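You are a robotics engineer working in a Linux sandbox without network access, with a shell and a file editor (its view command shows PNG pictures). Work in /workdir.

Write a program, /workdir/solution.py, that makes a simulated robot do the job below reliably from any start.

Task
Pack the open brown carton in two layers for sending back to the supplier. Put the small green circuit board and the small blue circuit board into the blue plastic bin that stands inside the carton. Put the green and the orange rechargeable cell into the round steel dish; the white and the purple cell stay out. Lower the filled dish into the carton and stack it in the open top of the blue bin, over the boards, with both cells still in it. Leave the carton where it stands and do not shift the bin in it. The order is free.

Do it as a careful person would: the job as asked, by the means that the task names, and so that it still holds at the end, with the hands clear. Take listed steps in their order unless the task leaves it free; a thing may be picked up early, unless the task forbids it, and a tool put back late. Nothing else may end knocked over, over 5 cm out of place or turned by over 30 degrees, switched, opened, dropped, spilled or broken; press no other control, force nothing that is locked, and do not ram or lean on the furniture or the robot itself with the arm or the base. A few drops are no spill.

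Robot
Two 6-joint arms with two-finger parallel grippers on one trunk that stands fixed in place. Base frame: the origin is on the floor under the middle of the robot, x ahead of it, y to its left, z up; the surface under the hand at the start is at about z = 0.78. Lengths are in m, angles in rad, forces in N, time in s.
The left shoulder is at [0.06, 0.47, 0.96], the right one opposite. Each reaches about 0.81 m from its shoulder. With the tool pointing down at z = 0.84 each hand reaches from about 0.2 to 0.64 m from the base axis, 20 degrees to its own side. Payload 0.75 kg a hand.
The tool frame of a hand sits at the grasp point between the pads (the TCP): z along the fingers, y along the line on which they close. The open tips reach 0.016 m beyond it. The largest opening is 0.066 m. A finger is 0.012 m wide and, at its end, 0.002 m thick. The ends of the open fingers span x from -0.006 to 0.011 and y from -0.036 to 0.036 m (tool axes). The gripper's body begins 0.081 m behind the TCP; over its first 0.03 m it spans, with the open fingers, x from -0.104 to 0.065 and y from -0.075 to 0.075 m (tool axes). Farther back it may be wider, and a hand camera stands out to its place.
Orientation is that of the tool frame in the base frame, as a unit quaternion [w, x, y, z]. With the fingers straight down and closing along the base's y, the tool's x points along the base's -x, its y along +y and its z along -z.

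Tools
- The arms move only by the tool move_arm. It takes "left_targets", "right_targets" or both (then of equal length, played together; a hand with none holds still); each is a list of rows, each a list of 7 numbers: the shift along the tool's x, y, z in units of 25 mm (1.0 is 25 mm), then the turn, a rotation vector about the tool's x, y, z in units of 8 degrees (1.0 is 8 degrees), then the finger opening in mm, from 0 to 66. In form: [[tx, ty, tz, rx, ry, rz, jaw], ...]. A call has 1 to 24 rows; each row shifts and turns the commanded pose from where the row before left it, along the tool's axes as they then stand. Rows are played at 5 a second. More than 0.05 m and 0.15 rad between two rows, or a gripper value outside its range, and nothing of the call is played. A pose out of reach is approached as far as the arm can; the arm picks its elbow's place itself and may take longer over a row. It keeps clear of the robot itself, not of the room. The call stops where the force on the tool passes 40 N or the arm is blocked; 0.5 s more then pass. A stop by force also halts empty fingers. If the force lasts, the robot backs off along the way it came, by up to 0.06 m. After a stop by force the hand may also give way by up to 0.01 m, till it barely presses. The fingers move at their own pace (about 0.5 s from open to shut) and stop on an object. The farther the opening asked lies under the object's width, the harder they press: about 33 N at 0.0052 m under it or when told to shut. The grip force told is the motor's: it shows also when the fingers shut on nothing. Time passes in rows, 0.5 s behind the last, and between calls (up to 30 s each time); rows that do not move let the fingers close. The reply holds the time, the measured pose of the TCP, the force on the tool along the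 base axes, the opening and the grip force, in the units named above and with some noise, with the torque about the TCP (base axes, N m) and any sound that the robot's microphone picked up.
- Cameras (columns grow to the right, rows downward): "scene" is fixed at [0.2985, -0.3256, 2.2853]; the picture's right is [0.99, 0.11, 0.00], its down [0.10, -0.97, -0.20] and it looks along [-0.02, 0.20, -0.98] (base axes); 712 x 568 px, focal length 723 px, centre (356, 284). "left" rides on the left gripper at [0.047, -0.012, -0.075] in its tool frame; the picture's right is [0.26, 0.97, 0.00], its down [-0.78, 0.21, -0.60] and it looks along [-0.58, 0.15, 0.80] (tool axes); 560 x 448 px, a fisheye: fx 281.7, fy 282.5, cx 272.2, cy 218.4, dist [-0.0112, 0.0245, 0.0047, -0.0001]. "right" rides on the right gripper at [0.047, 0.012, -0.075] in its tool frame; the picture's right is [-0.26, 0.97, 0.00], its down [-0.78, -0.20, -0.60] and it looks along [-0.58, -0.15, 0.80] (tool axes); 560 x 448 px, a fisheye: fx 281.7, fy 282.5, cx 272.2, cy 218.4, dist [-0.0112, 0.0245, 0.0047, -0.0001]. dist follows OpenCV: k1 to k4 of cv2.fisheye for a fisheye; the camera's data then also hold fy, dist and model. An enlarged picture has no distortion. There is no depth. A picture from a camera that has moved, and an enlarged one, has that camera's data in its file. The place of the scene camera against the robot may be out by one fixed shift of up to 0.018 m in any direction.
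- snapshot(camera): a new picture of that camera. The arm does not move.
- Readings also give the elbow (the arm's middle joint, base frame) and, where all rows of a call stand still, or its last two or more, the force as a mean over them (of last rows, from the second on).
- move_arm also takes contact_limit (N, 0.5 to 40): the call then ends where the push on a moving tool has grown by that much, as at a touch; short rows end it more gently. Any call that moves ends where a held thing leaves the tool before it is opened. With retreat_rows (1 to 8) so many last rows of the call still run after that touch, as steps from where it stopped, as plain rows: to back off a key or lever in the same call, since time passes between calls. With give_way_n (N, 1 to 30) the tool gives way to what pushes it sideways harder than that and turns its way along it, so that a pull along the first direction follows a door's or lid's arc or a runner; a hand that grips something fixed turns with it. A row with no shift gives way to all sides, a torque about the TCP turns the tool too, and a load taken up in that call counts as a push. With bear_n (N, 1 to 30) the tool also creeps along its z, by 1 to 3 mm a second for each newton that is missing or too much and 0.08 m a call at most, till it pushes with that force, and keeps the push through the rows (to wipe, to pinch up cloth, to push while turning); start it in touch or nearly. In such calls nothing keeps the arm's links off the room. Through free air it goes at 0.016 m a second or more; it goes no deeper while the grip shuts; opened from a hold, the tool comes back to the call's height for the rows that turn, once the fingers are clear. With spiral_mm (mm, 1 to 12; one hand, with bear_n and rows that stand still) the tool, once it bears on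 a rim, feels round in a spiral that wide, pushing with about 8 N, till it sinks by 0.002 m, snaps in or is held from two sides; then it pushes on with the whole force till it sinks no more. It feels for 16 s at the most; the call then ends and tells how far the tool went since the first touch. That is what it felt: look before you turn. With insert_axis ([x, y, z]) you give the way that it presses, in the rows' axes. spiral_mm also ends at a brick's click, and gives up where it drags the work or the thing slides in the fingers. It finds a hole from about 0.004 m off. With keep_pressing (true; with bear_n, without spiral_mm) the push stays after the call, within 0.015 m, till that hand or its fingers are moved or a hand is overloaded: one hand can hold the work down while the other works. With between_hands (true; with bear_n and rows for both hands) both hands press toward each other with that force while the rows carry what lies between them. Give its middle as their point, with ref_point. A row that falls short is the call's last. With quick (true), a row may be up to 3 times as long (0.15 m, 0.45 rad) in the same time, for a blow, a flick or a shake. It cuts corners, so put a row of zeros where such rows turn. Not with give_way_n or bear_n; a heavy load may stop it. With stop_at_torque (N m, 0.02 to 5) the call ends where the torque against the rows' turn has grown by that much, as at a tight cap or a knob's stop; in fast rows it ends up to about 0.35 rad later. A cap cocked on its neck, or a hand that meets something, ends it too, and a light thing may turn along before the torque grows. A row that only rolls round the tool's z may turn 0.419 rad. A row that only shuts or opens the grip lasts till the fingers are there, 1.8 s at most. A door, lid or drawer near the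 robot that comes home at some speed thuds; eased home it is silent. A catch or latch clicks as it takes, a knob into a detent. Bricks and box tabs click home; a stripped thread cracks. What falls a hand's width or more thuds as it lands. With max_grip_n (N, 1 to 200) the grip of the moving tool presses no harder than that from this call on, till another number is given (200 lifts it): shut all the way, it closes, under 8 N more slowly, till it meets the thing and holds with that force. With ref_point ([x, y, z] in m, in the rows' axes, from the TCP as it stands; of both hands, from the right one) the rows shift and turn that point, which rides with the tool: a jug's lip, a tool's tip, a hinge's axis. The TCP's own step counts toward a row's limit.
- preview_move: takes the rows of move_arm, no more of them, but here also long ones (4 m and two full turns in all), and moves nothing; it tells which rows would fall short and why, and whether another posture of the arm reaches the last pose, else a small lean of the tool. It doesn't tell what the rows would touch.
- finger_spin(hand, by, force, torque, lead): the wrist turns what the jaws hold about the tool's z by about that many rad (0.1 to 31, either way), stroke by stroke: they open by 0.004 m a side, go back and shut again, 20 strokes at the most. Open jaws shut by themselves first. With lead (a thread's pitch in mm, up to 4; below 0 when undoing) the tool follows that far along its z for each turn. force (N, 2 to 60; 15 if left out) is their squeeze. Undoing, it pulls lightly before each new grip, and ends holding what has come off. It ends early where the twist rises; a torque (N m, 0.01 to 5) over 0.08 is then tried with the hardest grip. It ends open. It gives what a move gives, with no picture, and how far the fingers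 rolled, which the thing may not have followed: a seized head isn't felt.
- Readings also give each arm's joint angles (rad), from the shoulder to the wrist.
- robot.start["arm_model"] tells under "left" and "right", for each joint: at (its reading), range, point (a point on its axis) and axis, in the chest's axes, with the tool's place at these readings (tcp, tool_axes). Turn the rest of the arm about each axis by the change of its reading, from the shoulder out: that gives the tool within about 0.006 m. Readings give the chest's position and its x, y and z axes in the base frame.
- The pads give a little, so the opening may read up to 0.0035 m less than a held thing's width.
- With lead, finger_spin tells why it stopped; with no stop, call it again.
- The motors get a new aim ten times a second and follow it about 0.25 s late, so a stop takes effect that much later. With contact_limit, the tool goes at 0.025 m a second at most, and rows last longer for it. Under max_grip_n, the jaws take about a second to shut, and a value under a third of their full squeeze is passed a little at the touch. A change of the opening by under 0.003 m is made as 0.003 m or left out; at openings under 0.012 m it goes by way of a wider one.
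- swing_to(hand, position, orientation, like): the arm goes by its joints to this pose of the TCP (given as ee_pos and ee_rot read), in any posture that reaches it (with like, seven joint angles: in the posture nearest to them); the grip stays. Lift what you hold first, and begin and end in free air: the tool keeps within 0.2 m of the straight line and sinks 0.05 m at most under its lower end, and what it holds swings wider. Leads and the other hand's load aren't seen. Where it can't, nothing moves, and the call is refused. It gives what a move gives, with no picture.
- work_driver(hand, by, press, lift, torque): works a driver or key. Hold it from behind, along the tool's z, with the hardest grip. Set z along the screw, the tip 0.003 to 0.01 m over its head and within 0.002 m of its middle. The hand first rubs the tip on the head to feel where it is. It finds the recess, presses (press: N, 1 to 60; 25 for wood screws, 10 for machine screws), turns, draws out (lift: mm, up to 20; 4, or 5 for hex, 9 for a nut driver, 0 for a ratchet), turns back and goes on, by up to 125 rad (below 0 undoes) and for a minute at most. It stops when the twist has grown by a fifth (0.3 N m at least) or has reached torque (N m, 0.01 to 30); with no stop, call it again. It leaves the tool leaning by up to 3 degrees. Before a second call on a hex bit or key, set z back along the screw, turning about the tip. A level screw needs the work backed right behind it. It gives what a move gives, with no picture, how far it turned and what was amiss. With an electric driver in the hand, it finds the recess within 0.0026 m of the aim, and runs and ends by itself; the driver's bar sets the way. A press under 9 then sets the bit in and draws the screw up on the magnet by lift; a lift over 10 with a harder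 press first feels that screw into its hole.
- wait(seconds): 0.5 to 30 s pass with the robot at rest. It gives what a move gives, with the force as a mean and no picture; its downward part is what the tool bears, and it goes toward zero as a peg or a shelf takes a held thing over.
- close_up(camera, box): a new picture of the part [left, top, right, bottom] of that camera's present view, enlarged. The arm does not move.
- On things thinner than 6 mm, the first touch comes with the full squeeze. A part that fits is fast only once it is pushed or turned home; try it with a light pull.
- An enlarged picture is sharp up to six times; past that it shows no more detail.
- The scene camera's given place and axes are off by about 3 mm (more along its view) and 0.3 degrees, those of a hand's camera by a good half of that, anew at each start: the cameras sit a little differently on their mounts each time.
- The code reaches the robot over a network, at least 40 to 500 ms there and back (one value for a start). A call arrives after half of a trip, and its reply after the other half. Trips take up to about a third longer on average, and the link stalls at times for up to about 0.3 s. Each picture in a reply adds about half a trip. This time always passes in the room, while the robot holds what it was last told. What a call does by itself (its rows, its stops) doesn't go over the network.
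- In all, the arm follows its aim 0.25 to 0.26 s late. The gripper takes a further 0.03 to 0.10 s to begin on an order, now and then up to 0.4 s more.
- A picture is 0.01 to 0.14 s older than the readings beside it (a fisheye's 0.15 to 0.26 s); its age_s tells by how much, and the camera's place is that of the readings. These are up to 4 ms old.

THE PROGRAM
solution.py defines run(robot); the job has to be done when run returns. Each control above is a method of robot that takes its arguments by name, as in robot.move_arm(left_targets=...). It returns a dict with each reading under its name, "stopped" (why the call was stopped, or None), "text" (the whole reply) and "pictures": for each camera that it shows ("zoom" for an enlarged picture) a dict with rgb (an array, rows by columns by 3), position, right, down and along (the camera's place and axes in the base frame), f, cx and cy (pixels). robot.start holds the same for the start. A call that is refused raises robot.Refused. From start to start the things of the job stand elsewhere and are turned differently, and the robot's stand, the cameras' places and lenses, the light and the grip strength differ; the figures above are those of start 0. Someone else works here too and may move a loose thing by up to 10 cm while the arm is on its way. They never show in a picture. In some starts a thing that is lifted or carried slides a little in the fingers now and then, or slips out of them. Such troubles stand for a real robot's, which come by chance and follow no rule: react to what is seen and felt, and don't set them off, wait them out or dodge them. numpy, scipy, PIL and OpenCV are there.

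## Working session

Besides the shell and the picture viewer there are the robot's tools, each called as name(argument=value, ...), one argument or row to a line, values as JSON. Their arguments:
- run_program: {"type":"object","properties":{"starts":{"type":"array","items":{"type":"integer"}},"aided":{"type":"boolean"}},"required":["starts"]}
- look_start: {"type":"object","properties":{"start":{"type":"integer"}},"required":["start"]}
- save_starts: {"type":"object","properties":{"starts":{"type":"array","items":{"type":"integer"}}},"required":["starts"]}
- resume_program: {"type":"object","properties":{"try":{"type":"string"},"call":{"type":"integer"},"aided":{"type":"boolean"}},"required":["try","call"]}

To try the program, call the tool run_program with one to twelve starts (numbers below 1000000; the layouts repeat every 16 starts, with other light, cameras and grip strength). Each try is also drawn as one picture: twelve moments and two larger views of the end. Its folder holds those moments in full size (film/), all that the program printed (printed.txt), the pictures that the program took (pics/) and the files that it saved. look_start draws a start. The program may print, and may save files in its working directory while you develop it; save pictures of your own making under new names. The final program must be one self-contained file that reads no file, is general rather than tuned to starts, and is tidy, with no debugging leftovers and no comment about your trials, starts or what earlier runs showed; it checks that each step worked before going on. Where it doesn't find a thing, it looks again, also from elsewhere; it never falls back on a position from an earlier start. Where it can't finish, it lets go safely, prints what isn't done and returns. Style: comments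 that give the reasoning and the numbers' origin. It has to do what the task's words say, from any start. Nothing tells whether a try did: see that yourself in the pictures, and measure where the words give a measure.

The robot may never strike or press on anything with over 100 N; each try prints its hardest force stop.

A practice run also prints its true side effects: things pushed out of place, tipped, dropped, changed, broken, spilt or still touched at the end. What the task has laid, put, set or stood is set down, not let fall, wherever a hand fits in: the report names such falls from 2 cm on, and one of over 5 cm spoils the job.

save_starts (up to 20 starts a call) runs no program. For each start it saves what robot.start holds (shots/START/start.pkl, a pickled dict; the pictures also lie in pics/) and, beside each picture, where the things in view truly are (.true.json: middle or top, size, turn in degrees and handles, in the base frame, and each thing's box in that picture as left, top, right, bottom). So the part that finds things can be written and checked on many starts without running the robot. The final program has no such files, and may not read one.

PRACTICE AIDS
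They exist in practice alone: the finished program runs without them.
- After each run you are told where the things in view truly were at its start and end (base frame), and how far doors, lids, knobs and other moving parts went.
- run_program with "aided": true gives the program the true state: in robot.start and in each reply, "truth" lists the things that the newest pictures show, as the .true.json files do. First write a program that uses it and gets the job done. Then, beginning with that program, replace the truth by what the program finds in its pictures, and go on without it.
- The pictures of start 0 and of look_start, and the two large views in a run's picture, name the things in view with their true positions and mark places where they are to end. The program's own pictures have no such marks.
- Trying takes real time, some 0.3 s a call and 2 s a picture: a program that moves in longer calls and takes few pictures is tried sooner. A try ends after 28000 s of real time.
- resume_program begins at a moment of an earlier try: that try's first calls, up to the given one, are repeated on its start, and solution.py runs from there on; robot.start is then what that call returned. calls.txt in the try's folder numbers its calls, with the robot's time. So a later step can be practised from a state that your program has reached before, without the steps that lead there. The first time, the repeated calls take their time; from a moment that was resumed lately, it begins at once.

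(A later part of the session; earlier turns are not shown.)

```bash
cd /workdir; cat parts/p5.py
```

```text
# ---------------------------------------------------------------- the things of the job

def tool_axes(yaw, pitch=0.0, roll=0.0):
    """Fingers down, turned by the yaw, then leant about the closing line (pitch) and across it (roll)."""
    yaw, pitch, roll = np.broadcast_arrays(yaw, pitch, roll)
    return turn(yaw[..., None] * UP) @ DOWN @ turn(pitch[..., None] * [0, 1, 0]) @ turn(roll[..., None] * [1, 0, 0])


def with_pads_at(points, axes, depth):
    """The tool poses at which the points lie midway between the pads, `depth` up from the fingertips."""
    return pose(points - axes @ [PAD_X, 0, TIP - depth], axes)


class Thing:
    """A loose thing. `spot` is where it was last seen ("bench", "bin", "dish", "hand" or None), `frame` how it lay.

    Each kind tells how to find it (places, parts), its signed distance from points in its frame, and how to
    take and leave it: grips and rests turn rows of numbers, within grip_range and rest_range, into poses
    and a measure of how much each is disliked, so that a search can weigh them against the room for the hand.
    """
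    rest = 0.0          # height of its origin over what it lies on
    slide = 0.0         # for this last stretch the fingers come and go along their own axis, not straight down

    def __init__(self, name, colour=None):
        self.name, self.colour = name, colour
        self.spot = self.frame = None
        self.points = edge_points(self.solids, 0.012)


class Board(Thing):
    """A circuit board. It is taken by its relay: held so, it hangs lowest, and the hand is too wide for the bin."""
    goal = "bin"
    solids = [BOARD_BODY, RELAY_BODY, TERMINAL_BODY]
    least_width = 0.015
    depth = 0.009       # the fingertips go this far down the relay's 15 mm

    def places(self, surface, spot):
        pattern = [(np.vstack([patch(0.022, 0.020, (-0.019, 0.006, BOARD[2])),
                               patch(0.040, 0.001, (0, 0.026, BOARD[2]))]), self.colour, True),
                   (patch(0.009, 0.006, RELAY), self.colour, False)]
        if spot == "bin" and self.colour == "blue":     # blue on blue: its green terminal block tells it
            pattern.append((patch(0.012, 0.001, (-0.0015, -0.0235, 0.015)), "green", True))
        else:
            pattern.append((edge_points([rectangle(BOARD[0] + 0.006, BOARD[1] + 0.006, BOARD[2])], 0.005), self.colour, False))
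        return surface.best_places(*surface.colour_match(pattern, np.arange(0, 360, 10) * DEG), 0.2, 0)

    def parts(self, in_sight, spot):
        def uncovered(eye, points, frame):
            return in_sight(eye, points) & ~hidden_by([RELAY_BODY, TERMINAL_BODY], frame, eye, points, 0.001)
        if spot == "bin" and self.colour == "blue":
            return [Part(RELAY_BODY, "dark", lambda eye, points, frame: in_sight(eye, points)),
                    Part(TERMINAL_BODY, "green", lambda eye, points, frame: in_sight(eye, points))]
        return [Part(BOARD_PLATE, self.colour, uncovered)]

    def distance(self, points):
        return box_distance(points - UP * RELAY[2] / 2, np.r_[BOARD[:2], RELAY[2] / 2])

    # A grip's numbers: one of four sides, and the pitch.
    grip_range = [(0, 4), (-45 * DEG, 45 * DEG)]

    def grips(self, numbers):
        """Tool poses in the thing's frame, the openings to come with, and how much each grip is disliked."""
        side, pitch = np.floor(numbers[:, 0]), numbers[:, 1]
        lengthwise = side % 2 == 1
        tools = with_pads_at(RELAY - UP * self.depth / 2, tool_axes(side * np.pi / 2, pitch), self.depth / 2)
        # Crosswise, a finger must pass between the relay and a capacitor 11 mm from it.
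        # From side 1 the board reaches towards the bin's end, which leaves most room for the other one.
        dislike = np.abs(pitch) / (30 * DEG) + 1.5 * ~lengthwise + 0.5 * (side == 3)
        return tools, np.where(lengthwise, 0.043, 0.030), dislike

    # x, y and yaw in the bin, the tilts about the bin's axes, and the height left to fall. The hand's rail
    # is wider than the bin and would stop on its rim 15 mm early; tilted, one end of the rail dips into
    # the bin and the board's far end comes down on the floor.
    rest_range = [(-0.075, 0.075), (-0.03, 0.03), (-np.pi, np.pi), (-16 * DEG, 16 * DEG), (-8 * DEG, 8 * DEG), (0, 0.015)]

    def rests(self, numbers):
        x, y, yaw, about_x, about_y, fall = numbers.T
        axes = turn(np.c_[about_x, about_y, 0 * x]) @ turn(yaw[:, None] * UP)
        feet = (axes @ box(*BOARD[:2] - 0.004, 0, 0).T)[:, 2].min(1)
        dislike = (about_x / (14 * DEG)) ** 2 + (about_y / (8 * DEG)) ** 2 + fall / 0.0015 - np.abs(x) / 0.02
        return pose(np.c_[x, y, fall - feet], axes), dislike


class Cell(Thing):
    goal = "dish"
    solids = [CELL_BODY]
    rest = CELL_RADIUS
    least_width = 0.009

    def places(self, surface, spot):
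        pattern = [(patch(0.020, 0.003, UP * CELL_RADIUS), self.colour, True),
                   (edge_points([rectangle(CELL_HALF + 0.008, CELL_RADIUS + 0.008, CELL_RADIUS)], 0.004), self.colour, False)]
        # Both ends look alike, so the yaws are counted round the last one known.
        last = 0 if self.frame is None else yaw_of(inverse(surface.frame) @ self.frame)
        return surface.best_places(*surface.colour_match(pattern, last + np.arange(-90, 90, 10) * DEG), 0.3, self.rest)

    def parts(self, in_sight, spot):
        return [Part(CELL_BODY, self.colour, lambda eye, points, frame: in_sight(eye, points))]

    def distance(self, points):
        return corner_distance(np.abs(points[..., 0]) - CELL_HALF, np.hypot(points[..., 1], points[..., 2]) - CELL_RADIUS)

    # One of four sides, the pitch and the roll. Beside a wall the hand's rail has no room across the
    # cell; then the cell is taken by its ends, with the hand leaning away.
    grip_range = [(0, 4), (-45 * DEG, 45 * DEG), (-15 * DEG, 15 * DEG)]

    def grips(self, numbers):
        side, pitch = np.floor(numbers[:, 0]), numbers[:, 1]
        by_ends = side % 2 == 1
        roll = numbers[:, 2] * ~by_ends
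        axes = tool_axes(side * np.pi / 2, pitch, roll)
        # The lowest corner of the shut fingertips comes to 0.5 mm over what the cell lies on.
        drop = 0.0055 * np.abs(np.sin(pitch)) + (CELL_RADIUS + 0.002) * np.abs(np.sin(roll))
        depth = (CELL_RADIUS - 0.0005 - drop) / -axes[:, 2, 2]
        tools = shifted(with_pads_at(np.zeros(3), axes, 0), depth[:, None] * axes[:, :, 2])
        dislike = np.abs(pitch) / (30 * DEG) + np.abs(roll) / (12 * DEG) + 0.8 * by_ends
        return tools, np.where(by_ends, 0.066, 0.034), dislike

    rest_range = [(-0.035, 0.035), (-0.035, 0.035), (-np.pi, np.pi)]    # x, y and yaw on the dish's floor

    def rests(self, numbers):
        x, y, yaw = numbers.T
        return pose(np.c_[x, y, 0 * x + CELL_RADIUS + 0.001], turn(yaw[:, None] * UP)), np.hypot(x, y) / 0.03


class Dish(Thing):
    """The steel dish. It is pinched by its sloping wall, the fingers leaning out along it."""
    goal = "bin"
    solids = [DISH_BODY]
    least_width = 0.0012
    depth = 0.014       # the fingertips go this far down the wall, and stay above a cell that lies against it
    slope = 20 * DEG
    slide = 0.025

    def places(self, surface, spot):
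        rings = [(DISH_RIM - 0.001, DISH_HEIGHT), (DISH_FLOOR_RADIUS, DISH_FLOOR)]
        return surface.best_places(*surface.ring_match(rings), 0.2, 0)

    def parts(self, in_sight, spot):
        return [Part(DISH_RIM_LINE, None, lambda eye, points, frame: in_sight(eye, points)),
                Part(DISH_FLOOR_LINE, None, lambda eye, points, frame: in_sight(eye, points) & seen_in_dish(eye, points, frame))]

    def distance(self, points, inside=False):
        share = np.clip((points[..., 2] - DISH_FLOOR) / (DISH_HEIGHT - DISH_FLOOR), -1, 1)
        out = np.hypot(points[..., 0], points[..., 1]) - (DISH_FLOOR_RADIUS + share * (DISH_RIM - DISH_FLOOR_RADIUS))
        return corner_distance(np.where(inside, -out - 0.001, out), points[..., 2] - DISH_HEIGHT)

    # Where on the rim, which way round the hand is, and the pitch.
    grip_range = [(-np.pi, np.pi), (0, 2), (-25 * DEG, 25 * DEG)]

    def grips(self, numbers):
        azimuth, flip, pitch = numbers[:, 0], np.floor(numbers[:, 1]), numbers[:, 2]
        axes = turn(heading(azimuth + np.pi / 2) * self.slope) @ tool_axes(azimuth + (flip - 0.5) * np.pi, pitch)
        points = (DISH_RIM - 0.0005 - self.depth / 2 * np.tan(self.slope)) * heading(azimuth) + UP * (DISH_HEIGHT - self.depth / 2)
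        return with_pads_at(points, axes, self.depth / 2), np.full(len(numbers), 0.026), np.abs(pitch) / (20 * DEG)

    rest_range = [(-0.012, 0.012), (-np.pi, np.pi), (-5 * DEG, 5 * DEG), (-5 * DEG, 5 * DEG)]     # x, yaw and tilts in the bin

    def rests(self, numbers):
        x, yaw, about_x, about_y = numbers.T
        axes = turn(np.c_[about_x, about_y, 0 * x]) @ turn(yaw[:, None] * UP)
        rim = np.c_[x, 0 * x, DISH_HEIGHT + 0.001 + DISH_RIM * np.abs(about_x)]     # the lower side just meets the bin
        return pose(rim - DISH_HEIGHT * axes[:, :, 2], axes), (x / 0.012) ** 2 + (about_x ** 2 + about_y ** 2) / (3 * DEG) ** 2


def corner_distance(first, second):
    """Signed distance from a body, given those from two of its sides that meet at a right angle."""
    return np.hypot(np.maximum(first, 0), np.maximum(second, 0)) + np.minimum(np.maximum(first, second), 0)


def outline_distance(points, half):
    return corner_distance(np.abs(points[..., 0]) - half[..., 0], np.abs(points[..., 1]) - half[..., 1])


def box_distance(points, half):
    return corner_distance(outline_distance(points, half), np.abs(points[..., 2]) - half[2])


# ---------------------------------------------------------------- what is known of the work place

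# Standard deviations of what is unknown at first. The joints' offsets account for the "2 to 6 degrees"
# by which a hand lies off its readings; they leave about 1.5 mm and 0.4 degrees, which change with the posture.
OFFSET_SPREAD = np.array([1.5, 1.0, 1.0, 3.0, 2.5, 2.5]) * DEG
REST_SPREAD = np.array([0.002] * 3 + [0.5 * DEG] * 3)
SCENE_SPREAD = np.array([0.010] * 3 + [0.3 * DEG] * 3)
MOUNT_SPREAD = np.array([0.002] * 3 + [0.2 * DEG] * 3)
BOX_SPREAD = np.array([0.02, 0.02, 6 * DEG] * 2)                    # carton and bin, as the pattern search finds them
LYING_SPREAD = np.array([0.01, 0.01, 0.0004, 0.006, 0.006, 0.2])    # a thing that lies flat
FREE_SPREAD = np.array([0.005] * 3 + [0.15] * 3)                    # a thing that hangs in the fingers or the bin
SCENE, BOXES = slice(24, 30), slice(30, 36)
WORK_AREA = (pose((0.40, 0, BENCH)), (0.32, 0.72))                  # the part of the bench that the arms reach


class Room:
    """A Kalman filter over both arms' errors, the scene camera's error and the places of carton and bin,
    and the loose things as they were last seen."""

    def __init__(self, robot):
        self.robot = robot
        self.gains = {camera: white_gains(picture["rgb"]) for camera, picture in robot.start["pictures"].items()}
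        self.state = np.zeros(36)
        self.cov = np.diag(np.r_[OFFSET_SPREAD, REST_SPREAD, OFFSET_SPREAD, REST_SPREAD, SCENE_SPREAD, BOX_SPREAD] ** 2)
        self.arms = [Arm(robot, "left", self.state[:12]), Arm(robot, "right", self.state[12:24])]
        self.boards = [Board("green board", "green"), Board("blue board", "blue")]
        self.cells = [Cell("green cell", "green"), Cell("orange cell", "orange")]
        self.dish = Dish("dish")
        self.things = self.boards + self.cells + [self.dish]
        self.clutter = []

    @staticmethod
    def boxes_at(numbers):
        return flat_pose(*numbers[:2], BENCH, numbers[2]), flat_pose(*numbers[3:5], BENCH + CARD, numbers[5])

    @property
    def carton(self):
        return self.boxes_at(self.state[BOXES])[0]

    @property
    def bin(self):
        return self.boxes_at(self.state[BOXES])[1]

    # ------------ pictures

    def attach(self, view, base, rates):
        """Tie the view's camera to the filter: it rides on `base`, which is off by rates @ state."""
        riding = inverse(base) @ view.frame
        view.rates = rates
        view.camera = lambda change: nudged(base, rates @ self.state + change) @ riding
        view.frame = view.camera(0)
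        return view

    def scene_view(self, whole=None, around=None, half=None):
        """The scene camera's picture, or, given that, a new enlarged one that reaches `half` around a point."""
        if whole is None:
            picture = self.robot.snapshot(camera="scene")["pictures"]["scene"]
        else:
            size = half * whole.focal[0] / np.linalg.norm(around - whole.frame[:3, 3]) * whole.size / whole.size[1]
            middle = np.clip(whole.pixels(around), size, whole.size - size)
            box = [int(edge) for edge in (*(middle - size), *(middle + size))]
            picture = self.robot.close_up(camera="scene", box=box)["pictures"]["zoom"]
        view = View(picture, self.gains["scene"])
        return self.attach(view, view.frame, np.eye(36)[SCENE])

    def hand_view(self, arm):
        view = View(self.robot.snapshot(camera=arm.side)["pictures"][arm.side], self.gains[arm.side])
        camera = inverse(arm.read) @ view.frame
        fingers = [pose((0, side * arm.opening / 2, 0)) for side in FINGERS]
        if arm.mount is None and arm.load is None:
            # Grasps hang on where the camera sits against the fingers, and the picture shows that.
            outlines = [Part(Line(FINGER_OUTLINE * [1, side, 1], closed=False), "dark") for side in FINGERS]
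            fit = Fit(view, outlines, lambda x: (nudged(camera, x), fingers), MOUNT_SPREAD, 0.06)
            arm.mount = fit.x if min(fit.found) > 0.8 else None
        view.frame = camera if arm.mount is None else nudged(camera, arm.mount)
        for solid, frame in zip(FINGERS.values(), fingers):
            view.cover(solid, frame, 4)
        rows, columns = np.indices(view.blind.shape)
        view.blind[np.hypot(columns - view.centre[0], rows - view.centre[1]) > 1.12 * view.focal[0]] = 1    # the lens's rim
        view.frame = arm.read @ view.frame

        # What the joints' offsets don't explain is forgotten as the hand moves on.
        first = 12 * self.arms.index(arm)
        rest = slice(first + 6, first + 12)
        kept = np.ones(36)
        kept[rest] = 0.9 * np.exp(-gap(arm.last_look, arm.read) / 0.15)
        arm.last_look = arm.read
        self.state *= kept
        self.cov *= np.outer(kept, kept)
        self.cov[rest, rest] += np.diag((1 - kept[rest] ** 2) * REST_SPREAD ** 2)
        rates = np.zeros((6, 36))
        rates[:, first:first + 12] = np.hstack([arm.linkage(arm.read)[1], np.eye(6)])
        return self.attach(view, arm.read, rates)

    def learn(self, view, rates, fit):
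        """Take a fit into the filter, if it is plausible. Its first numbers are the change of rates @ state."""
        prior, count = rates @ self.cov @ rates.T, len(rates)
        if fit.x[:count] @ np.linalg.solve(prior, fit.x[:count]) > 40:
            return False
        gain = self.cov @ rates.T @ np.linalg.inv(prior)
        self.state += gain @ fit.x[:count]
        self.cov += gain @ (fit.cov[:count, :count] - prior) @ gain.T
        view.frame = view.camera(0)
        return True

    def sight_reach(self, view, distance):
        """The angle by which something at that distance may lie off its expected place in the view."""
        spread = np.sqrt(np.diag(view.rates @ self.cov @ view.rates.T))
        return 2.5 * np.hypot(spread[:3].max() / distance, spread[3:].max())

    # ------------ carton and bin

    def fit_boxes(self, view, reach):
        """Fit the carton's outline and the bin's rim. The bin's front is cut low, so its rim ends there."""
        def rim_in_sight(eye, points, frame):
            return self.sight("carton")(eye, points) & (place(inverse(frame), points)[:, 0] > -0.095)

        def build(x):
            return view.camera(x[:6]), self.boxes_at(self.state[BOXES] + x[6:])

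        rates = np.vstack([view.rates, np.eye(36)[BOXES]])
        parts = [Part(CARTON_BODY, "orange"), Part(BIN_RIM, "blue", rim_in_sight)]
        return rates, Fit(view, parts, build, rates @ self.cov @ rates.T, reach)

    def see_boxes(self, view):
        """Correct the camera by the carton and the bin. Whether they were seen, and where they should be."""
        rates, fit = self.fit_boxes(view, min(self.sight_reach(view, 0.2) + 0.02, 0.2))
        return sum(fit.shown) > 40 and fit.share > 0.6 and self.learn(view, rates, fit)

    def find_boxes(self, whole):
        """Find the carton by its brown rim round the blue bin, in the scene camera's picture."""
        surface = Surface(whole, *WORK_AREA, lambda eye, points: True)
        pattern = [(patch(0.06, 0.035, UP * 0.09), "blue", True), (edge_points([BIN_RIM], 0.01), "blue", True),
                   (edge_points([rectangle(*(CARTON - [CARD, CARD, 0]))], 0.01), "orange", True)]
        for frame in surface.best_places(*surface.colour_match(pattern, np.arange(-90, 90, 5) * DEG), 0.1, 0):
            self.state[BOXES] = [*frame[:2, 3], yaw_of(frame)] * 2
            self.cov[BOXES, :] = self.cov[:, BOXES] = 0
            self.cov[BOXES, BOXES] = np.diag(BOX_SPREAD ** 2)
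            view = self.scene_view(whole, frame[:3, 3] + UP * 0.12, 0.2)
            rates, fit = self.fit_boxes(view, 0.02)
            if min(fit.found) > 0.6 and self.learn(view, rates, fit):
                whole.frame = whole.camera(0)
                return True
        return False

    # ------------ loose things

    def sight(self, spot, thing=None):
        """A test for which points at the spot an eye can see."""
        def in_sight(eye, points):
            if spot == "dish":
                return seen_in_dish(eye, points, self.dish.frame) & self.sight(self.dish.spot, self.dish)(eye, points)
            if spot == "hand":
                return np.ones(points.shape[:-1], bool)
            if spot == "bench":
                seen = ~hidden_by([CARTON_BODY], self.carton, eye, points)
            else:
                seen = seen_in_box(eye, points, self.carton, *(CARTON - [CARD, CARD, 0]))
            if spot == "bin" and thing is not self.dish:
                seen &= seen_in_box(eye, points, self.bin, *BIN_TOP_INSIDE, BIN[2])
            if thing is not self.dish and self.dish.spot in ("bench", "bin"):
                seen &= ~hidden_by(self.dish.solids, self.dish.frame, eye, points)
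            return seen
        return in_sight

    def support(self, spot, thing):
        """The frame of what the thing would lie on at the spot, and the half sizes of the area to search there."""
        if spot == "bench":
            return WORK_AREA
        if spot == "dish":
            return self.dish.frame @ pose(UP * DISH_FLOOR), (0.10, 0.10)
        return self.bin @ pose(UP * (DISH_SEAT if thing is self.dish else BIN_FLOOR)), (0.17, 0.13)

    def candidates(self, view, thing, spot, around=None):
        frame, half = self.support(spot, thing)
        if around is not None and spot == "bench":
            frame, half = pose((*around[:2], BENCH)), (0.2, 0.2)    # it may have been moved by 0.1 m
        return thing.places(Surface(view, frame, half, self.sight(spot, thing)), spot)

    def locate(self, view, thing, spot, around=None, learn=True):
        """Look for the thing at the spot; where it is found, note its frame. It helps to place the camera, too."""
        parts = thing.parts(self.sight(spot, thing), spot)
        spread = block_diag(view.rates @ self.cov @ view.rates.T * (1 if learn else 1e-6),
                            np.diag((FREE_SPREAD if (thing, spot) == (self.dish, "bin") else LYING_SPREAD) ** 2))
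        for frame in self.candidates(view, thing, spot, around):
            def build(x):
                return view.camera(x[:6]), [frame @ nudged(np.eye(4), x[6:])] * len(parts)

            fit = Fit(view, parts, build, spread, 0.008 / np.linalg.norm(frame[:3, 3] - view.frame[:3, 3]))
            if sum(fit.shown) >= 12 and fit.share > 0.6 and (not learn or self.learn(view, view.rates, fit)):
                self.note(thing, spot, fit.frames[0])
                return True
        return False

    def note(self, thing, spot, frame):
        for cell in self.cells:
            if thing is self.dish and cell.spot == "dish":
                cell.frame = frame @ inverse(thing.frame) @ cell.frame
        thing.spot, thing.frame = spot, frame

    def see_load(self, view, arm):
        """Measure how the thing hangs in the hand, and then mark it as in the way. Whether it was seen."""
        parts = arm.load.parts(self.sight("hand"), "hand")
        seen = False
        for swing in (0, 0.25, -0.25, 0.5, -0.5):       # it may have swung about the line between the pads
            frame = arm.tool @ pose(UP * TIP) @ pose(-turn([0, swing, 0]) @ UP * TIP, turn([0, swing, 0])) @ arm.held
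            fit = Fit(view, parts, lambda x: (view.frame, [nudged(frame, x)] * len(parts)), FREE_SPREAD, 0.08)
            seen = sum(fit.shown) >= 12 and fit.share > 0.7
            if seen:
                arm.held = inverse(arm.tool) @ fit.frames[0]
                break
        for solid in arm.load.solids:
            view.cover(solid, arm.tool @ arm.held, 6)
        return seen

    # ------------ room for the hand

    def map_clutter(self, whole):
        """Guess where other things stand: what is dark or strongly coloured on the white bench and not ours.
        One picture gives no heights, so a thing is taken to be as tall as it is wide, twice over."""
        def not_ours(eye, points):
            return ~np.any([hidden_by(solids, frame, eye, points, 0.008) for solids, frame in
                            [([CARTON_BODY], self.carton)] + [(t.solids, t.frame) for t in self.things if t.spot]], 0)

        hsv, seen = Surface(whole, WORK_AREA[0], np.add(WORK_AREA[1], 0.1), not_ours).layer(whole.hsv, 0)
        taken = seen & ((hsv[..., 2] < 0.4 * np.percentile(hsv[..., 2], 80)) | (hsv[..., 1] > 0.45))
        depth = GRID * cv2.distanceTransform(taken.astype(np.uint8), cv2.DIST_L2, 5)
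        self.clutter = [(4 * radius, GRID * cv2.distanceTransform((depth < radius).astype(np.uint8), cv2.DIST_L2, 5) - radius)
                        for radius in (0.006, 0.012, 0.022, 0.04)]

    def clutter_distance(self, points):
        cells = np.rint((points[..., :2] - WORK_AREA[0][:2, 3] + np.add(WORK_AREA[1], 0.1)) / GRID).astype(int)
        cells = np.clip(cells, 0, np.array(self.clutter[0][1].shape) - 1)
        return np.min([np.maximum(away[cells[..., 0], cells[..., 1]], points[..., 2] - BENCH - height)
                       for height, away in self.clutter], 0).min(-1)

    def clearance(self, points, tcp, ignore=()):
        """For each set of points, its least distance from carton, bin and things. A box that the TCP is
        over counts as solid outside its opening, any other as solid all through: thin walls are easily missed."""
        local = place(inverse(self.carton), points)
        inside = outline_distance(place(inverse(self.carton), tcp), CARTON)[:, None] < 0
        out = outline_distance(local, CARTON)
        least = corner_distance(np.where(inside, -out - CARD, out), local[..., 2] - CARTON[2]).min(-1)
        if inside.any() and "bin" not in ignore:
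            local = place(inverse(self.bin), points)
            half = BIN_FLOOR_INSIDE + np.clip(local[..., 2:] / BIN[2], 0, 1) * (BIN_TOP_INSIDE - BIN_FLOOR_INSIDE)
            to_bin = corner_distance(-outline_distance(local, half), local[..., 2] - BIN[2]).min(-1)
            least = np.where(inside[:, 0], np.minimum(least, to_bin), least)
        for thing in self.things:
            carried = "hand" in (thing.spot, self.dish.spot if thing.spot == "dish" else None)
            if carried or thing.spot is None or thing in ignore or np.linalg.norm(tcp - thing.frame[:3, 3], axis=1).min() > 0.25:
                continue
            local = place(inverse(thing.frame), points)
            if thing is self.dish:
                over = np.linalg.norm(place(inverse(thing.frame), tcp)[:, None, :2], axis=-1) < DISH_RIM
                least = np.minimum(least, thing.distance(local, over).min(-1))
            else:
                least = np.minimum(least, thing.distance(local).min(-1))
        return least
```

```bash
cd /workdir; cat parts/p6.py parts/p7.py; cat dev/hook.py dev/lib.py dev/t2.py
```

```text
# ---------------------------------------------------------------- plans

class Setback(Exception):
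    """A step did not work out; the job goes on from a fresh look at everything."""


def cheapest(cost, ranges):
    """The row of numbers within the ranges that costs least: the best of many tries, each bettered in ever smaller steps."""
    low, high = np.array(ranges, float).T
    random = np.random.default_rng(0)
    tries = random.uniform(low, high, (250 * len(low), len(low)))
    costs = cost(tries)
    keep = np.argsort(costs)[:20]
    best, least = tries[keep], costs[keep]
    for step in np.geomspace(0.15, 0.01, 4 * len(low)):
        steps = random.normal(0, step, (len(best), 10, len(low))) * (random.random((len(best), 10, len(low))) < 0.6)
        tries = np.clip(best[:, None] + steps * (high - low), low, high - 1e-9)
        costs = cost(tries.reshape(-1, len(low))).reshape(len(best), -1)
        better = costs.min(1) < least
        best[better], least[better] = tries[better, costs.argmin(1)[better]], costs.min(1)[better]
        keep = np.argsort(least)[:max(5, len(best) - 1)]
        best, least = best[keep], least[keep]
    return best[:1]


class Planner:
    """Chooses grasps, places and ways that leave the hand the most room."""

    def __init__(self, room):
        self.room = room

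    def clearances(self, arm, tools, openings, ignore=()):
        """For each pose, the distance of hand and load from what is known, and from the guessed clutter."""
        room, tcp = self.room, tools[:, :3, 3]
        body = place(tools, HAND_POINTS)
        points = np.concatenate([body, place(tools, finger_points(openings))], 1)
        known = np.minimum(room.clearance(points, tcp, ignore), body[..., 2].min(1) - BENCH)
        if arm.load is not None:
            load = place(tools @ arm.held, arm.load.points)
            known = np.minimum(known, room.clearance(load, tcp, ("bin",) if arm.load is room.dish else ()))
            points = np.concatenate([points, load], 1)
        return known, room.clutter_distance(points[:, ::3])

    def pose_cost(self, arm, tools, openings, ignore=()):
        """About 1 for a clearance of 9 mm, which is three times the error with which a hand gets to a pose."""
        known, guessed = self.clearances(arm, tools, openings, ignore)
        strain = arm.strain(tools)
        return ((np.maximum(0.015 - known, 0) / 0.006) ** 2 + np.clip((0.01 - guessed) / 0.015, 0, 1.5)
                + (np.maximum(strain + 0.2, 0) / 0.2) ** 2 + 20 * (strain > 0) + 0.1 * np.abs(arm.linkage(tools)[0][:, 5]))

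    def check(self, arm, tool, opening, ignore, what):
        if self.clearances(arm, tool[None], opening, ignore)[0][0] < 0.002 or arm.strain(tool) > 0:
            raise Setback(f"the {arm.side} hand has no room or reach to {what}")

    def grasp(self, arm, thing):
        """The best tool pose in the thing's frame, and the opening to come with."""
        def cost(numbers):
            grips, openings, dislike = thing.grips(numbers)
            return dislike + self.pose_cost(arm, thing.frame @ grips, openings, [thing])

        grips, openings, _ = thing.grips(cheapest(cost, thing.grip_range))
        self.check(arm, thing.frame @ grips[0], openings[0], [thing], f"take the {thing.name}")
        return grips[0], openings[0]

    def rest(self, arm, spot, opening):
        """The best pose for the load in the frame of what it is to rest on."""
        thing, support = arm.load, self.room.support(spot, arm.load)[0]

        def cost(numbers):
            rests, dislike = thing.rests(numbers)
            return dislike + self.pose_cost(arm, support @ rests @ inverse(arm.held), opening)

        rest = thing.rests(cheapest(cost, thing.rest_range))[0][0]
        self.check(arm, support @ rest @ inverse(arm.held), opening, (), f"set the {thing.name} down")
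        return rest

    def way(self, arm, goal, step, ignore=()):
        """Poses that lead to the goal: straight, or up, across and down, no higher than is needed to keep clear."""
        start, options = arm.tool, []
        for height in BENCH + np.array([0, 0.08, 0.12, 0.16, 0.20, 0.23, 0.25, 0.27]):
            stops = [start] + [shifted(end, UP * max(height - end[2, 3], 0)) for end in (start, goal)] + [goal]
            legs = [arm.between(first, second, 0.01) for first, second in zip(stops, stops[1:]) if gap(first, second) > 1e-6]
            path = arm.within_reach(np.concatenate([start[None]] + legs))
            known, guessed = self.clearances(arm, path, arm.jaw, ignore)
            tight = min(known[0], known[-1], 0.008) - 0.003 - known.min()
            cost = (np.maximum(0.02 - known, 0) ** 2 + 0.3 * np.clip(0.02 - guessed, 0, 0.02) ** 2).sum() + 2e-5 * len(path)
            options.append((max(tight, 0), cost, len(options), stops))
        tight, _, _, stops = min(options)
        if tight > 0.002:
            raise Setback(f"the {arm.side} hand has no clear way")
        legs = [arm.between(first, second, step) for first, second in zip(stops, stops[1:]) if gap(first, second) > 1e-6]
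        return arm.within_reach(np.concatenate(legs or [goal[None]]))


# ---------------------------------------------------------------- the job

class Job:
    def __init__(self, robot):
        self.room = Room(robot)
        self.planner = Planner(self.room)
        self.calibrated = set()

    # ------------ moving

    def go(self, arm, path, gently=False):
        """Follow the path. Gently, it ends at a push of 20 N: friction alone shifts the reading by up to 15."""
        stopped = arm.follow(path, **({"contact_limit": 20} if gently else {}))
        if arm.load is not None and arm.opening < 0.5 * arm.width:
            thing, arm.load = arm.load, None
            thing.spot = None
            raise Setback(f"the {thing.name} slipped out of the fingers")
        return stopped

    def pace(self, arm):
        """The length of a row; five are played a second. The dish goes slowly, since its cells roll."""
        return 0.03 if arm.load is None else 0.012 if arm.load is self.room.dish else 0.02

    def settle(self, arm, goal, tolerance):
        """The soft joints leave the tool a little off its goal: correct that by the readings."""
        for _ in range(4):
            if gap(arm.tool, goal) < tolerance or self.go(arm, arm.between(arm.tool, goal, 0.01)):
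                return

    def travel(self, arm, goal, gently=False, ignore=()):
        for _ in range(3):      # a stop may be no more than friction: only one that recurs is an obstacle
            if not self.go(arm, self.planner.way(arm, goal, self.pace(arm), ignore), gently):
                return
        raise Setback(f"the {arm.side} hand is blocked")

    def park_pose(self, arm):
        """High and beyond its shoulder, where the arm hides nothing of the job from the scene camera."""
        return pose(arm.shoulder + [0.19, 0.09 * np.sign(arm.shoulder[1]), 0.12], DOWN)

    def park(self, arm):
        if gap(arm.tool, self.park_pose(arm)) > 0.05:
            self.travel(arm, self.park_pose(arm))

    @staticmethod
    def above(arm, goal, height, slide=0.0):
        """The pose that far short of the goal: back along the fingers by up to `slide`, the rest straight up."""
        back = min(height, slide)
        return arm.within_reach(shifted(goal, (height - back) * UP - back * goal[:3, 2])[None])[0]

    # ------------ looking

    def look(self, arm, things=()):
        """Take a picture with the hand's camera, and bring up to date the hand's place, its load and the things."""
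        room = self.room
        view = room.hand_view(arm)
        view.load_seen = arm.load is not None and room.see_load(view, arm)
        view.boxes_seen = room.see_boxes(view)
        view.seen = [thing for thing in things if room.locate(view, thing, thing.spot, thing.frame[:3, 3])]
        return view

    def calibrate(self, arm):
        """Look at the carton from three postures: that tells the joints' offsets, and ties the hand to the scene camera."""
        towards = unit((self.room.carton[:3, 3] - arm.shoulder) * [1, 1, 0])
        bearing, seen = np.arctan2(towards[1], towards[0]), 0
        for aside, back, pitch in ((0.0, 0.22, 0.0), (-0.7, 0.20, 0.25), (0.7, 0.18, -0.15), (0.3, 0.15, 0.0), (-0.3, 0.15, 0.1)):
            position = self.room.carton[:3, 3] - back * heading(bearing + aside) + UP * (CARTON[2] + 0.08)
            self.travel(arm, self.above(arm, pose(position, tool_axes(bearing + aside, pitch)), 0))
            seen += self.look(arm).boxes_seen
            if seen == 3:
                break
        if seen < 2:
            raise Setback(f"the {arm.side} hand's camera does not make out the carton")
        self.calibrated.add(arm)

    def find(self, whole, thing):
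        """Search the scene camera's picture for the thing, and make sure on an enlarged one."""
        room = self.room
        spots = ["dish", "bench"] if thing in room.cells and room.dish.spot else ["bench"]
        for spot in spots:
            for frame in room.candidates(whole, thing, spot):
                if room.locate(room.scene_view(whole, frame[:3, 3], 0.11), thing, spot, frame[:3, 3], learn=False):
                    return True
        return False

    def survey(self):
        room = self.room
        whole = room.scene_view()
        if not room.clutter and not room.find_boxes(whole):
            raise Setback("the carton is not to be seen")
        for thing in room.things[::-1]:
            if thing.spot != "bin" and not self.find(whole, thing):
                thing.spot = None
        room.map_clutter(whole)

    # ------------ taking and leaving

    def approach(self, arm, plan, look, heights, slide=0.0, ignore=()):
        """Close in on a pose by stages, with a look at each. plan() gives a function that tells the pose by what
        was last seen; if that has moved much, someone has moved the thing or the load has slid, and it is planned anew."""
        aim, stage = None, 0
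        for _ in range(12):
            if aim is None:
                aim = plan()
                planned, stage = aim(), 0
            goal = self.above(arm, aim(), heights[stage], slide)
            self.travel(arm, goal, gently=stage > 0, ignore=ignore if stage > 0 else ())
            last = stage == len(heights) - 1
            if last:
                self.settle(arm, goal, 0.002)
            look(stage)
            if gap(planned, aim()) > 0.015:
                aim = None
            elif not last:
                stage += 1
            elif gap(arm.tool, self.above(arm, aim(), heights[stage], slide)) < 0.004:
                return aim()
        raise Setback(f"the {arm.side} hand does not get to its place")

    def lower(self, arm, goal):
        """The last stretch; gives how far the tool stays from the goal."""
        self.go(arm, arm.between(arm.tool, goal, 0.005), gently=True)
        self.settle(arm, goal, 0.0018)
        return gap(arm.tool, goal)

    def take(self, arm, thing):
        room = self.room
        others = [room.dish] if thing.spot == "dish" else []
        inside = [cell for cell in room.cells if thing is room.dish and cell.spot == "dish"]

        def plan():
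            grip, arm.jaw = self.planner.grasp(arm, thing)
            return lambda: thing.frame @ grip

        def look(stage):
            if thing not in self.look(arm, others + [thing] + inside).seen:
                raise Setback(f"the {thing.name} is not where it was")

        goal = self.approach(arm, plan, look, (0.09, 0.03), thing.slide, [thing])
        if self.lower(arm, goal) > 0.005:
            raise Setback(f"the fingers do not get down to the {thing.name}")
        arm.set_jaw(0)
        if arm.opening < thing.least_width:
            raise Setback(f"the fingers missed the {thing.name}")
        arm.load, arm.held, arm.width = thing, inverse(arm.tool) @ thing.frame, arm.opening
        thing.spot = "hand"
        self.go(arm, arm.between(arm.tool, self.above(arm, arm.tool, 0.03), 0.005))
        if not self.look(arm).load_seen:
            raise Setback(f"the {thing.name} does not hang in the hand as it should")

    def leave(self, arm, spot):
        room, thing = self.room, arm.load
        opening = min(arm.width + 0.011, 0.066)

        def plan():
            rest = self.planner.rest(arm, spot, opening)
            return lambda: room.support(spot, thing)[0] @ rest @ inverse(arm.held)

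        def look(stage):
            there = [room.dish] + [cell for cell in room.cells if cell.spot == "dish"] if spot == "dish" else []
            view = self.look(arm, there)
            if stage == 0 and not (room.dish in view.seen if spot == "dish" else view.boxes_seen):
                raise Setback(f"the {spot} is not where it was")

        over_carton = room.carton[2, 3] + CARTON[2] + 0.025 - room.support(spot, thing)[0][2, 3]
        heights = (0.08, 0.025) if spot == "dish" else (over_carton, 0.025) if thing is room.dish else (over_carton, 0.09, 0.025)
        goal = self.approach(arm, plan, look, heights)
        if self.lower(arm, goal) > 0.008:
            raise Setback(f"the {thing.name} does not get down to its place")
        self.let_go(arm, spot, opening)
        self.travel(arm, self.above(arm, goal, 0.09 if spot == "dish" or thing is room.dish else 0.12, thing.slide))
        if thing not in self.look(arm, [room.dish, thing] if spot == "dish" else [thing]).seen:
            raise Setback(f"the {thing.name} is not seen in the {spot}")

    def let_go(self, arm, spot, opening):
        thing, arm.load = arm.load, None
        self.room.note(thing, spot, arm.tool @ arm.held)
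        arm.set_jaw(opening)
        self.go(arm, arm.between(arm.tool, self.above(arm, arm.tool, 0.03, thing.slide), 0.005))

    def pack(self):
        room = self.room
        for arm in room.arms:
            arm.follow(arm.between(arm.tool, self.park_pose(arm), 0.03))
        for _ in range(12):
            try:
                self.survey()
                thing = next((thing for thing in room.things if thing.spot != thing.goal), None)
                if thing is None:
                    return
                if thing.spot is None:
                    raise Setback(f"the {thing.name} is not to be seen")
                arm = min(room.arms, key=lambda arm: np.linalg.norm(arm.shoulder - thing.frame[:3, 3]))
                if arm not in self.calibrated:
                    self.calibrate(arm)
                    self.find(room.scene_view(), thing)
                self.take(arm, thing)
                self.leave(arm, thing.goal)
                self.park(arm)
            except Setback as setback:
                print("Setback:", setback)
                return


def run(robot):
    Job(robot).pack()


# ======== development hook (never part of the final file)
import pickle as _pk, builtins as _b, traceback as _tb, time as _time
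np.set_printoptions(precision=1, suppress=True, linewidth=200)
_f = open('log.txt', 'w'); _LOG = []; _S = {'clock': 0, 'truth': {}, 'n': 0}
def log(*a): _b.print('%5.1f #%d' % (_S['clock'], _S['n']), *a, file=_f, flush=True)
def print(*a): _b.print(*a); log('PRINT', *a)
_NAMES = {'open carton': 'carton', 'repair bin': 'bin', 'green relay board': 'green board', 'burnt blue relay board': 'blue board', 'green rechargeable cell': 'green cell', 'orange rechargeable cell': 'orange cell', 'steel parts dish': 'dish'}
class _Rec:
    def __init__(s, robot): s._r = robot; s.start = robot.start; s.Refused = robot.Refused; _LOG.append(('start', {}, robot.start)); s._t(robot.start)
    def _t(s, r):
        for t in r.get('truth') or []:
            if t['name'] in _NAMES: _S['truth'][_NAMES[t['name']]] = t
    def __getattr__(s, name):
        def call(**k):
            r = getattr(s._r, name)(**k); _S['n'] += 1; _LOG.append((name, k, r)); _S['clock'] = r.get('clock', _S['clock']); s._t(r)
            if r.get('stopped'): log('STOPPED', r['stopped'][:150])
            return r
        return call
def _true(name):
    t = _S['truth'].get(name); return '' if t is None else 'true %s yaw %s tilt %s z %s' % (np.array(t['centre']) * 1000, t['yaw'], t['tilt'], t['foot_top_z'])
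def _fr(f): return '%s yaw %.0f tilt %.1f' % (f[:3, 3] * 1000, yaw_of(f) / DEG, np.arccos(min(1, abs(f[2, 2]))) / DEG)
_fits = []
_fi = Fit.__init__
def _fit(s, *a, **k): _fi(s, *a, **k); _fits.append('%d:%.2f' % (sum(s.shown), s.share))
Fit.__init__ = _fit
def _wrap(cls, name, after):
    old = getattr(cls, name)
    def new(s, *a, **k):
        _fits.clear(); t = _time.process_time(); r = old(s, *a, **k); after(s, r, _time.process_time() - t, *a, **k); return r
    setattr(cls, name, new)
_wrap(Room, 'locate', lambda s, r, t, v, th, spot, *a, **k: log('  locate', th.name, spot, r, _fits, _fr(th.frame) if r else '', _true(th.name)))
_wrap(Room, 'see_boxes', lambda s, r, t, v: log('  boxes', r, _fits, s.state[30:] * [1000, 1000, 1 / DEG, 1000, 1000, 1 / DEG]))
_wrap(Room, 'see_load', lambda s, r, t, v, arm: log('  load', r, _fits, 'held', arm.held[:3, 3] * 1000, _fr(arm.tool @ arm.held), _true(arm.load.name)))
_wrap(Room, 'hand_view', lambda s, r, t, arm: log('look', arm.side, _fr(arm.tool), 'open %.1f' % (arm.opening * 1000), 'off', arm.errors[:6] / DEG, _fits and arm.mount is not None and arm.mount[:3] * 1000))
_wrap(Planner, 'check', lambda s, r, t, arm, tool, op, ig, what: log('plan', what, _fr(tool), 'open %.0f' % (op * 1000), 'clear', np.ravel(s.clearances(arm, tool[None], op, ig)) * 1000, 'strain %.2f' % arm.strain(tool)))
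_wrap(Job, 'lower', lambda s, r, t, arm, goal: log('lowered', change_between(goal, arm.tool)[:3] * 1000, _LOG[-1][2].get(arm.side + '_wrist_force')))
_wrap(Arm, 'set_jaw', lambda s, r, t, op: log('jaw', op, s.opening))
_run = run
def run(robot):
    try: _run(_Rec(robot))
    except Exception: log(_tb.format_exc()); raise
    finally:
        for n, k, r in _LOG:
            for p in r.get('pictures', {}).values(): p['rgb'] = cv2.imencode('.png', p['rgb'])[1]
        _pk.dump(_LOG, open('log.pkl', 'wb'))
import pickle, glob, json, sys, time
for _p in sorted(glob.glob('/workdir/parts/p[0-9]*.py')): exec(compile(open(_p).read(), _p, 'exec'))
np.set_printoptions(precision=1, suppress=True, linewidth=170)
def q2m(q): return Rotation.from_quat([q[1], q[2], q[3], q[0]]).as_matrix()
NAMES={'open carton':'carton','repair bin':'bin','green relay board':'green board','burnt blue relay board':'blue board','green rechargeable cell':'green cell','orange rechargeable cell':'orange cell','steel parts dish':'dish'}
def true_frames(things, out=None):
    out={} if out is None else out
    for t in things:
        n=NAMES.get(t['name'])
        if n:
            x,y,z=t['centre']; yaw=t['yaw']+{'carton':4,'bin':90,'green cell':90,'orange cell':90}.get(n,0)
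            out[n]=flat_pose(x,y,z if 'cell' in n else z-t['size'][2]/2,yaw*DEG)
    return out
def draw(view, camera, parts, frames, im=None, col=(255,255,0), k=1):
    im=cv2.resize(np.clip(view.rgb,0,255).astype('u1'),None,fx=k,fy=k) if im is None else im
    for p,f in zip(parts,frames):
        _,px,_=outline_samples(view,camera,p,f)
        for q in px: cv2.circle(im,(int(((q[0]+.5)*k-.5)*16),int(((q[1]+.5)*k-.5)*16)),14,col,-1,cv2.LINE_AA,4)
    return im
def sheet(tiles,cols,out='/tmp/m0.png',w=None):
    if w: tiles=[cv2.resize(t,(w,int(w*t.shape[0]/t.shape[1])),interpolation=cv2.INTER_AREA) for t in tiles]
    H=max(t.shape[0] for t in tiles); W=max(t.shape[1] for t in tiles)
    M=np.zeros((H*((len(tiles)+cols-1)//cols),W*cols,3),'u1')
    for i,t in enumerate(tiles): M[i//cols*H:i//cols*H+t.shape[0],i%cols*W:i%cols*W+t.shape[1]]=t
    cv2.imwrite(out,M[...,::-1])
exec(open('/workdir/dev/t1.py').read().split("if __name__")[0])
def fr(f): return '%s yaw %.0f lean %.0f'%(f[:3,3]*1000,yaw_of(f[:3,:3]@DOWN)/DEG,np.arccos(min(1,abs(f[2,2])))/DEG)
def setup(st):
    S=pickle.load(open(f'/workdir/shots/{st}/start.pkl','rb')); T={}
    for c in ('scene','left','right'): true_frames(json.load(open(f'/workdir/shots/{st}/pics/000_{c}.true.json'))['things'],T)
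    job=Job(Fake(S)); room=job.room; b=T['bin']; room.state[30:]=[b[0,3],b[1,3]+.001,DEG,b[0,3],b[1,3],4*DEG]
    for t in room.things: t.spot,t.frame='bench',T[t.name]
    room.clutter=[(0.01,np.ones((5,5)))]
    return job
def play(job,verbose=True):
    room=job.room; P=job.planner
    for t in room.things:
        arm=room.arms[t not in room.boards]; arm.read=job.park_pose(arm); t0=time.time()
        def way(goal,ig=()):
            p=P.way(arm,goal,0.01,ig); arm.read=p[-1]; return '%.0f@%.0f'%(P.clearances(arm,p,arm.jaw,ig)[0].min()*1000,p[:,2,3].max()*1000)
        try:
            grip,arm.jaw=P.grasp(arm,t); g=t.frame@grip; out=[t.name,fr(g),'op %.0f c %.0f s %.2f'%(arm.jaw*1000,P.clearances(arm,g[None],arm.jaw,[t])[0][0]*1000,arm.strain(g))]
            out+=[way(job.above(arm,g,.09,t.slide)),way(job.above(arm,g,.03,t.slide),[t])]
            arm.load,arm.held,arm.width=t,inverse(grip),{'b':.025,'c':.05 if arm.jaw>.06 else .014,'d':.003}[t.name.split()[-1][0]]; t.spot='hand'; arm.jaw=arm.width
            sup=room.support(t.goal,t)[0]; rest=P.rest(arm,t.goal,arm.width+.011); g=sup@rest@grip
            out+=['|',fr(g),'c %.0f s %.2f'%(P.clearances(arm,g[None],arm.width+.011)[0][0]*1000,arm.strain(g)),'rest',rest[:3,3]*1000,'%.0f'%(np.arccos(rest[2,2])/DEG)]
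            top=0.08 if t.goal=='dish' else .985-sup[2,3]
            out+=[way(job.above(arm,g,top)),way(job.above(arm,g,.025))]
            room.note(t,t.goal,sup@flat_pose(*rest[:2,3],t.rest,yaw_of(rest))); arm.load=None
        except Setback as e: out=['FAIL',t.name,e]; arm.load=None
        if verbose or out[0]=='FAIL': print('  ',*out,'%.1fs'%(time.time()-t0))
if __name__=='__main__':
    for st in map(int,sys.argv[1:]): print(st); play(setup(st))
```

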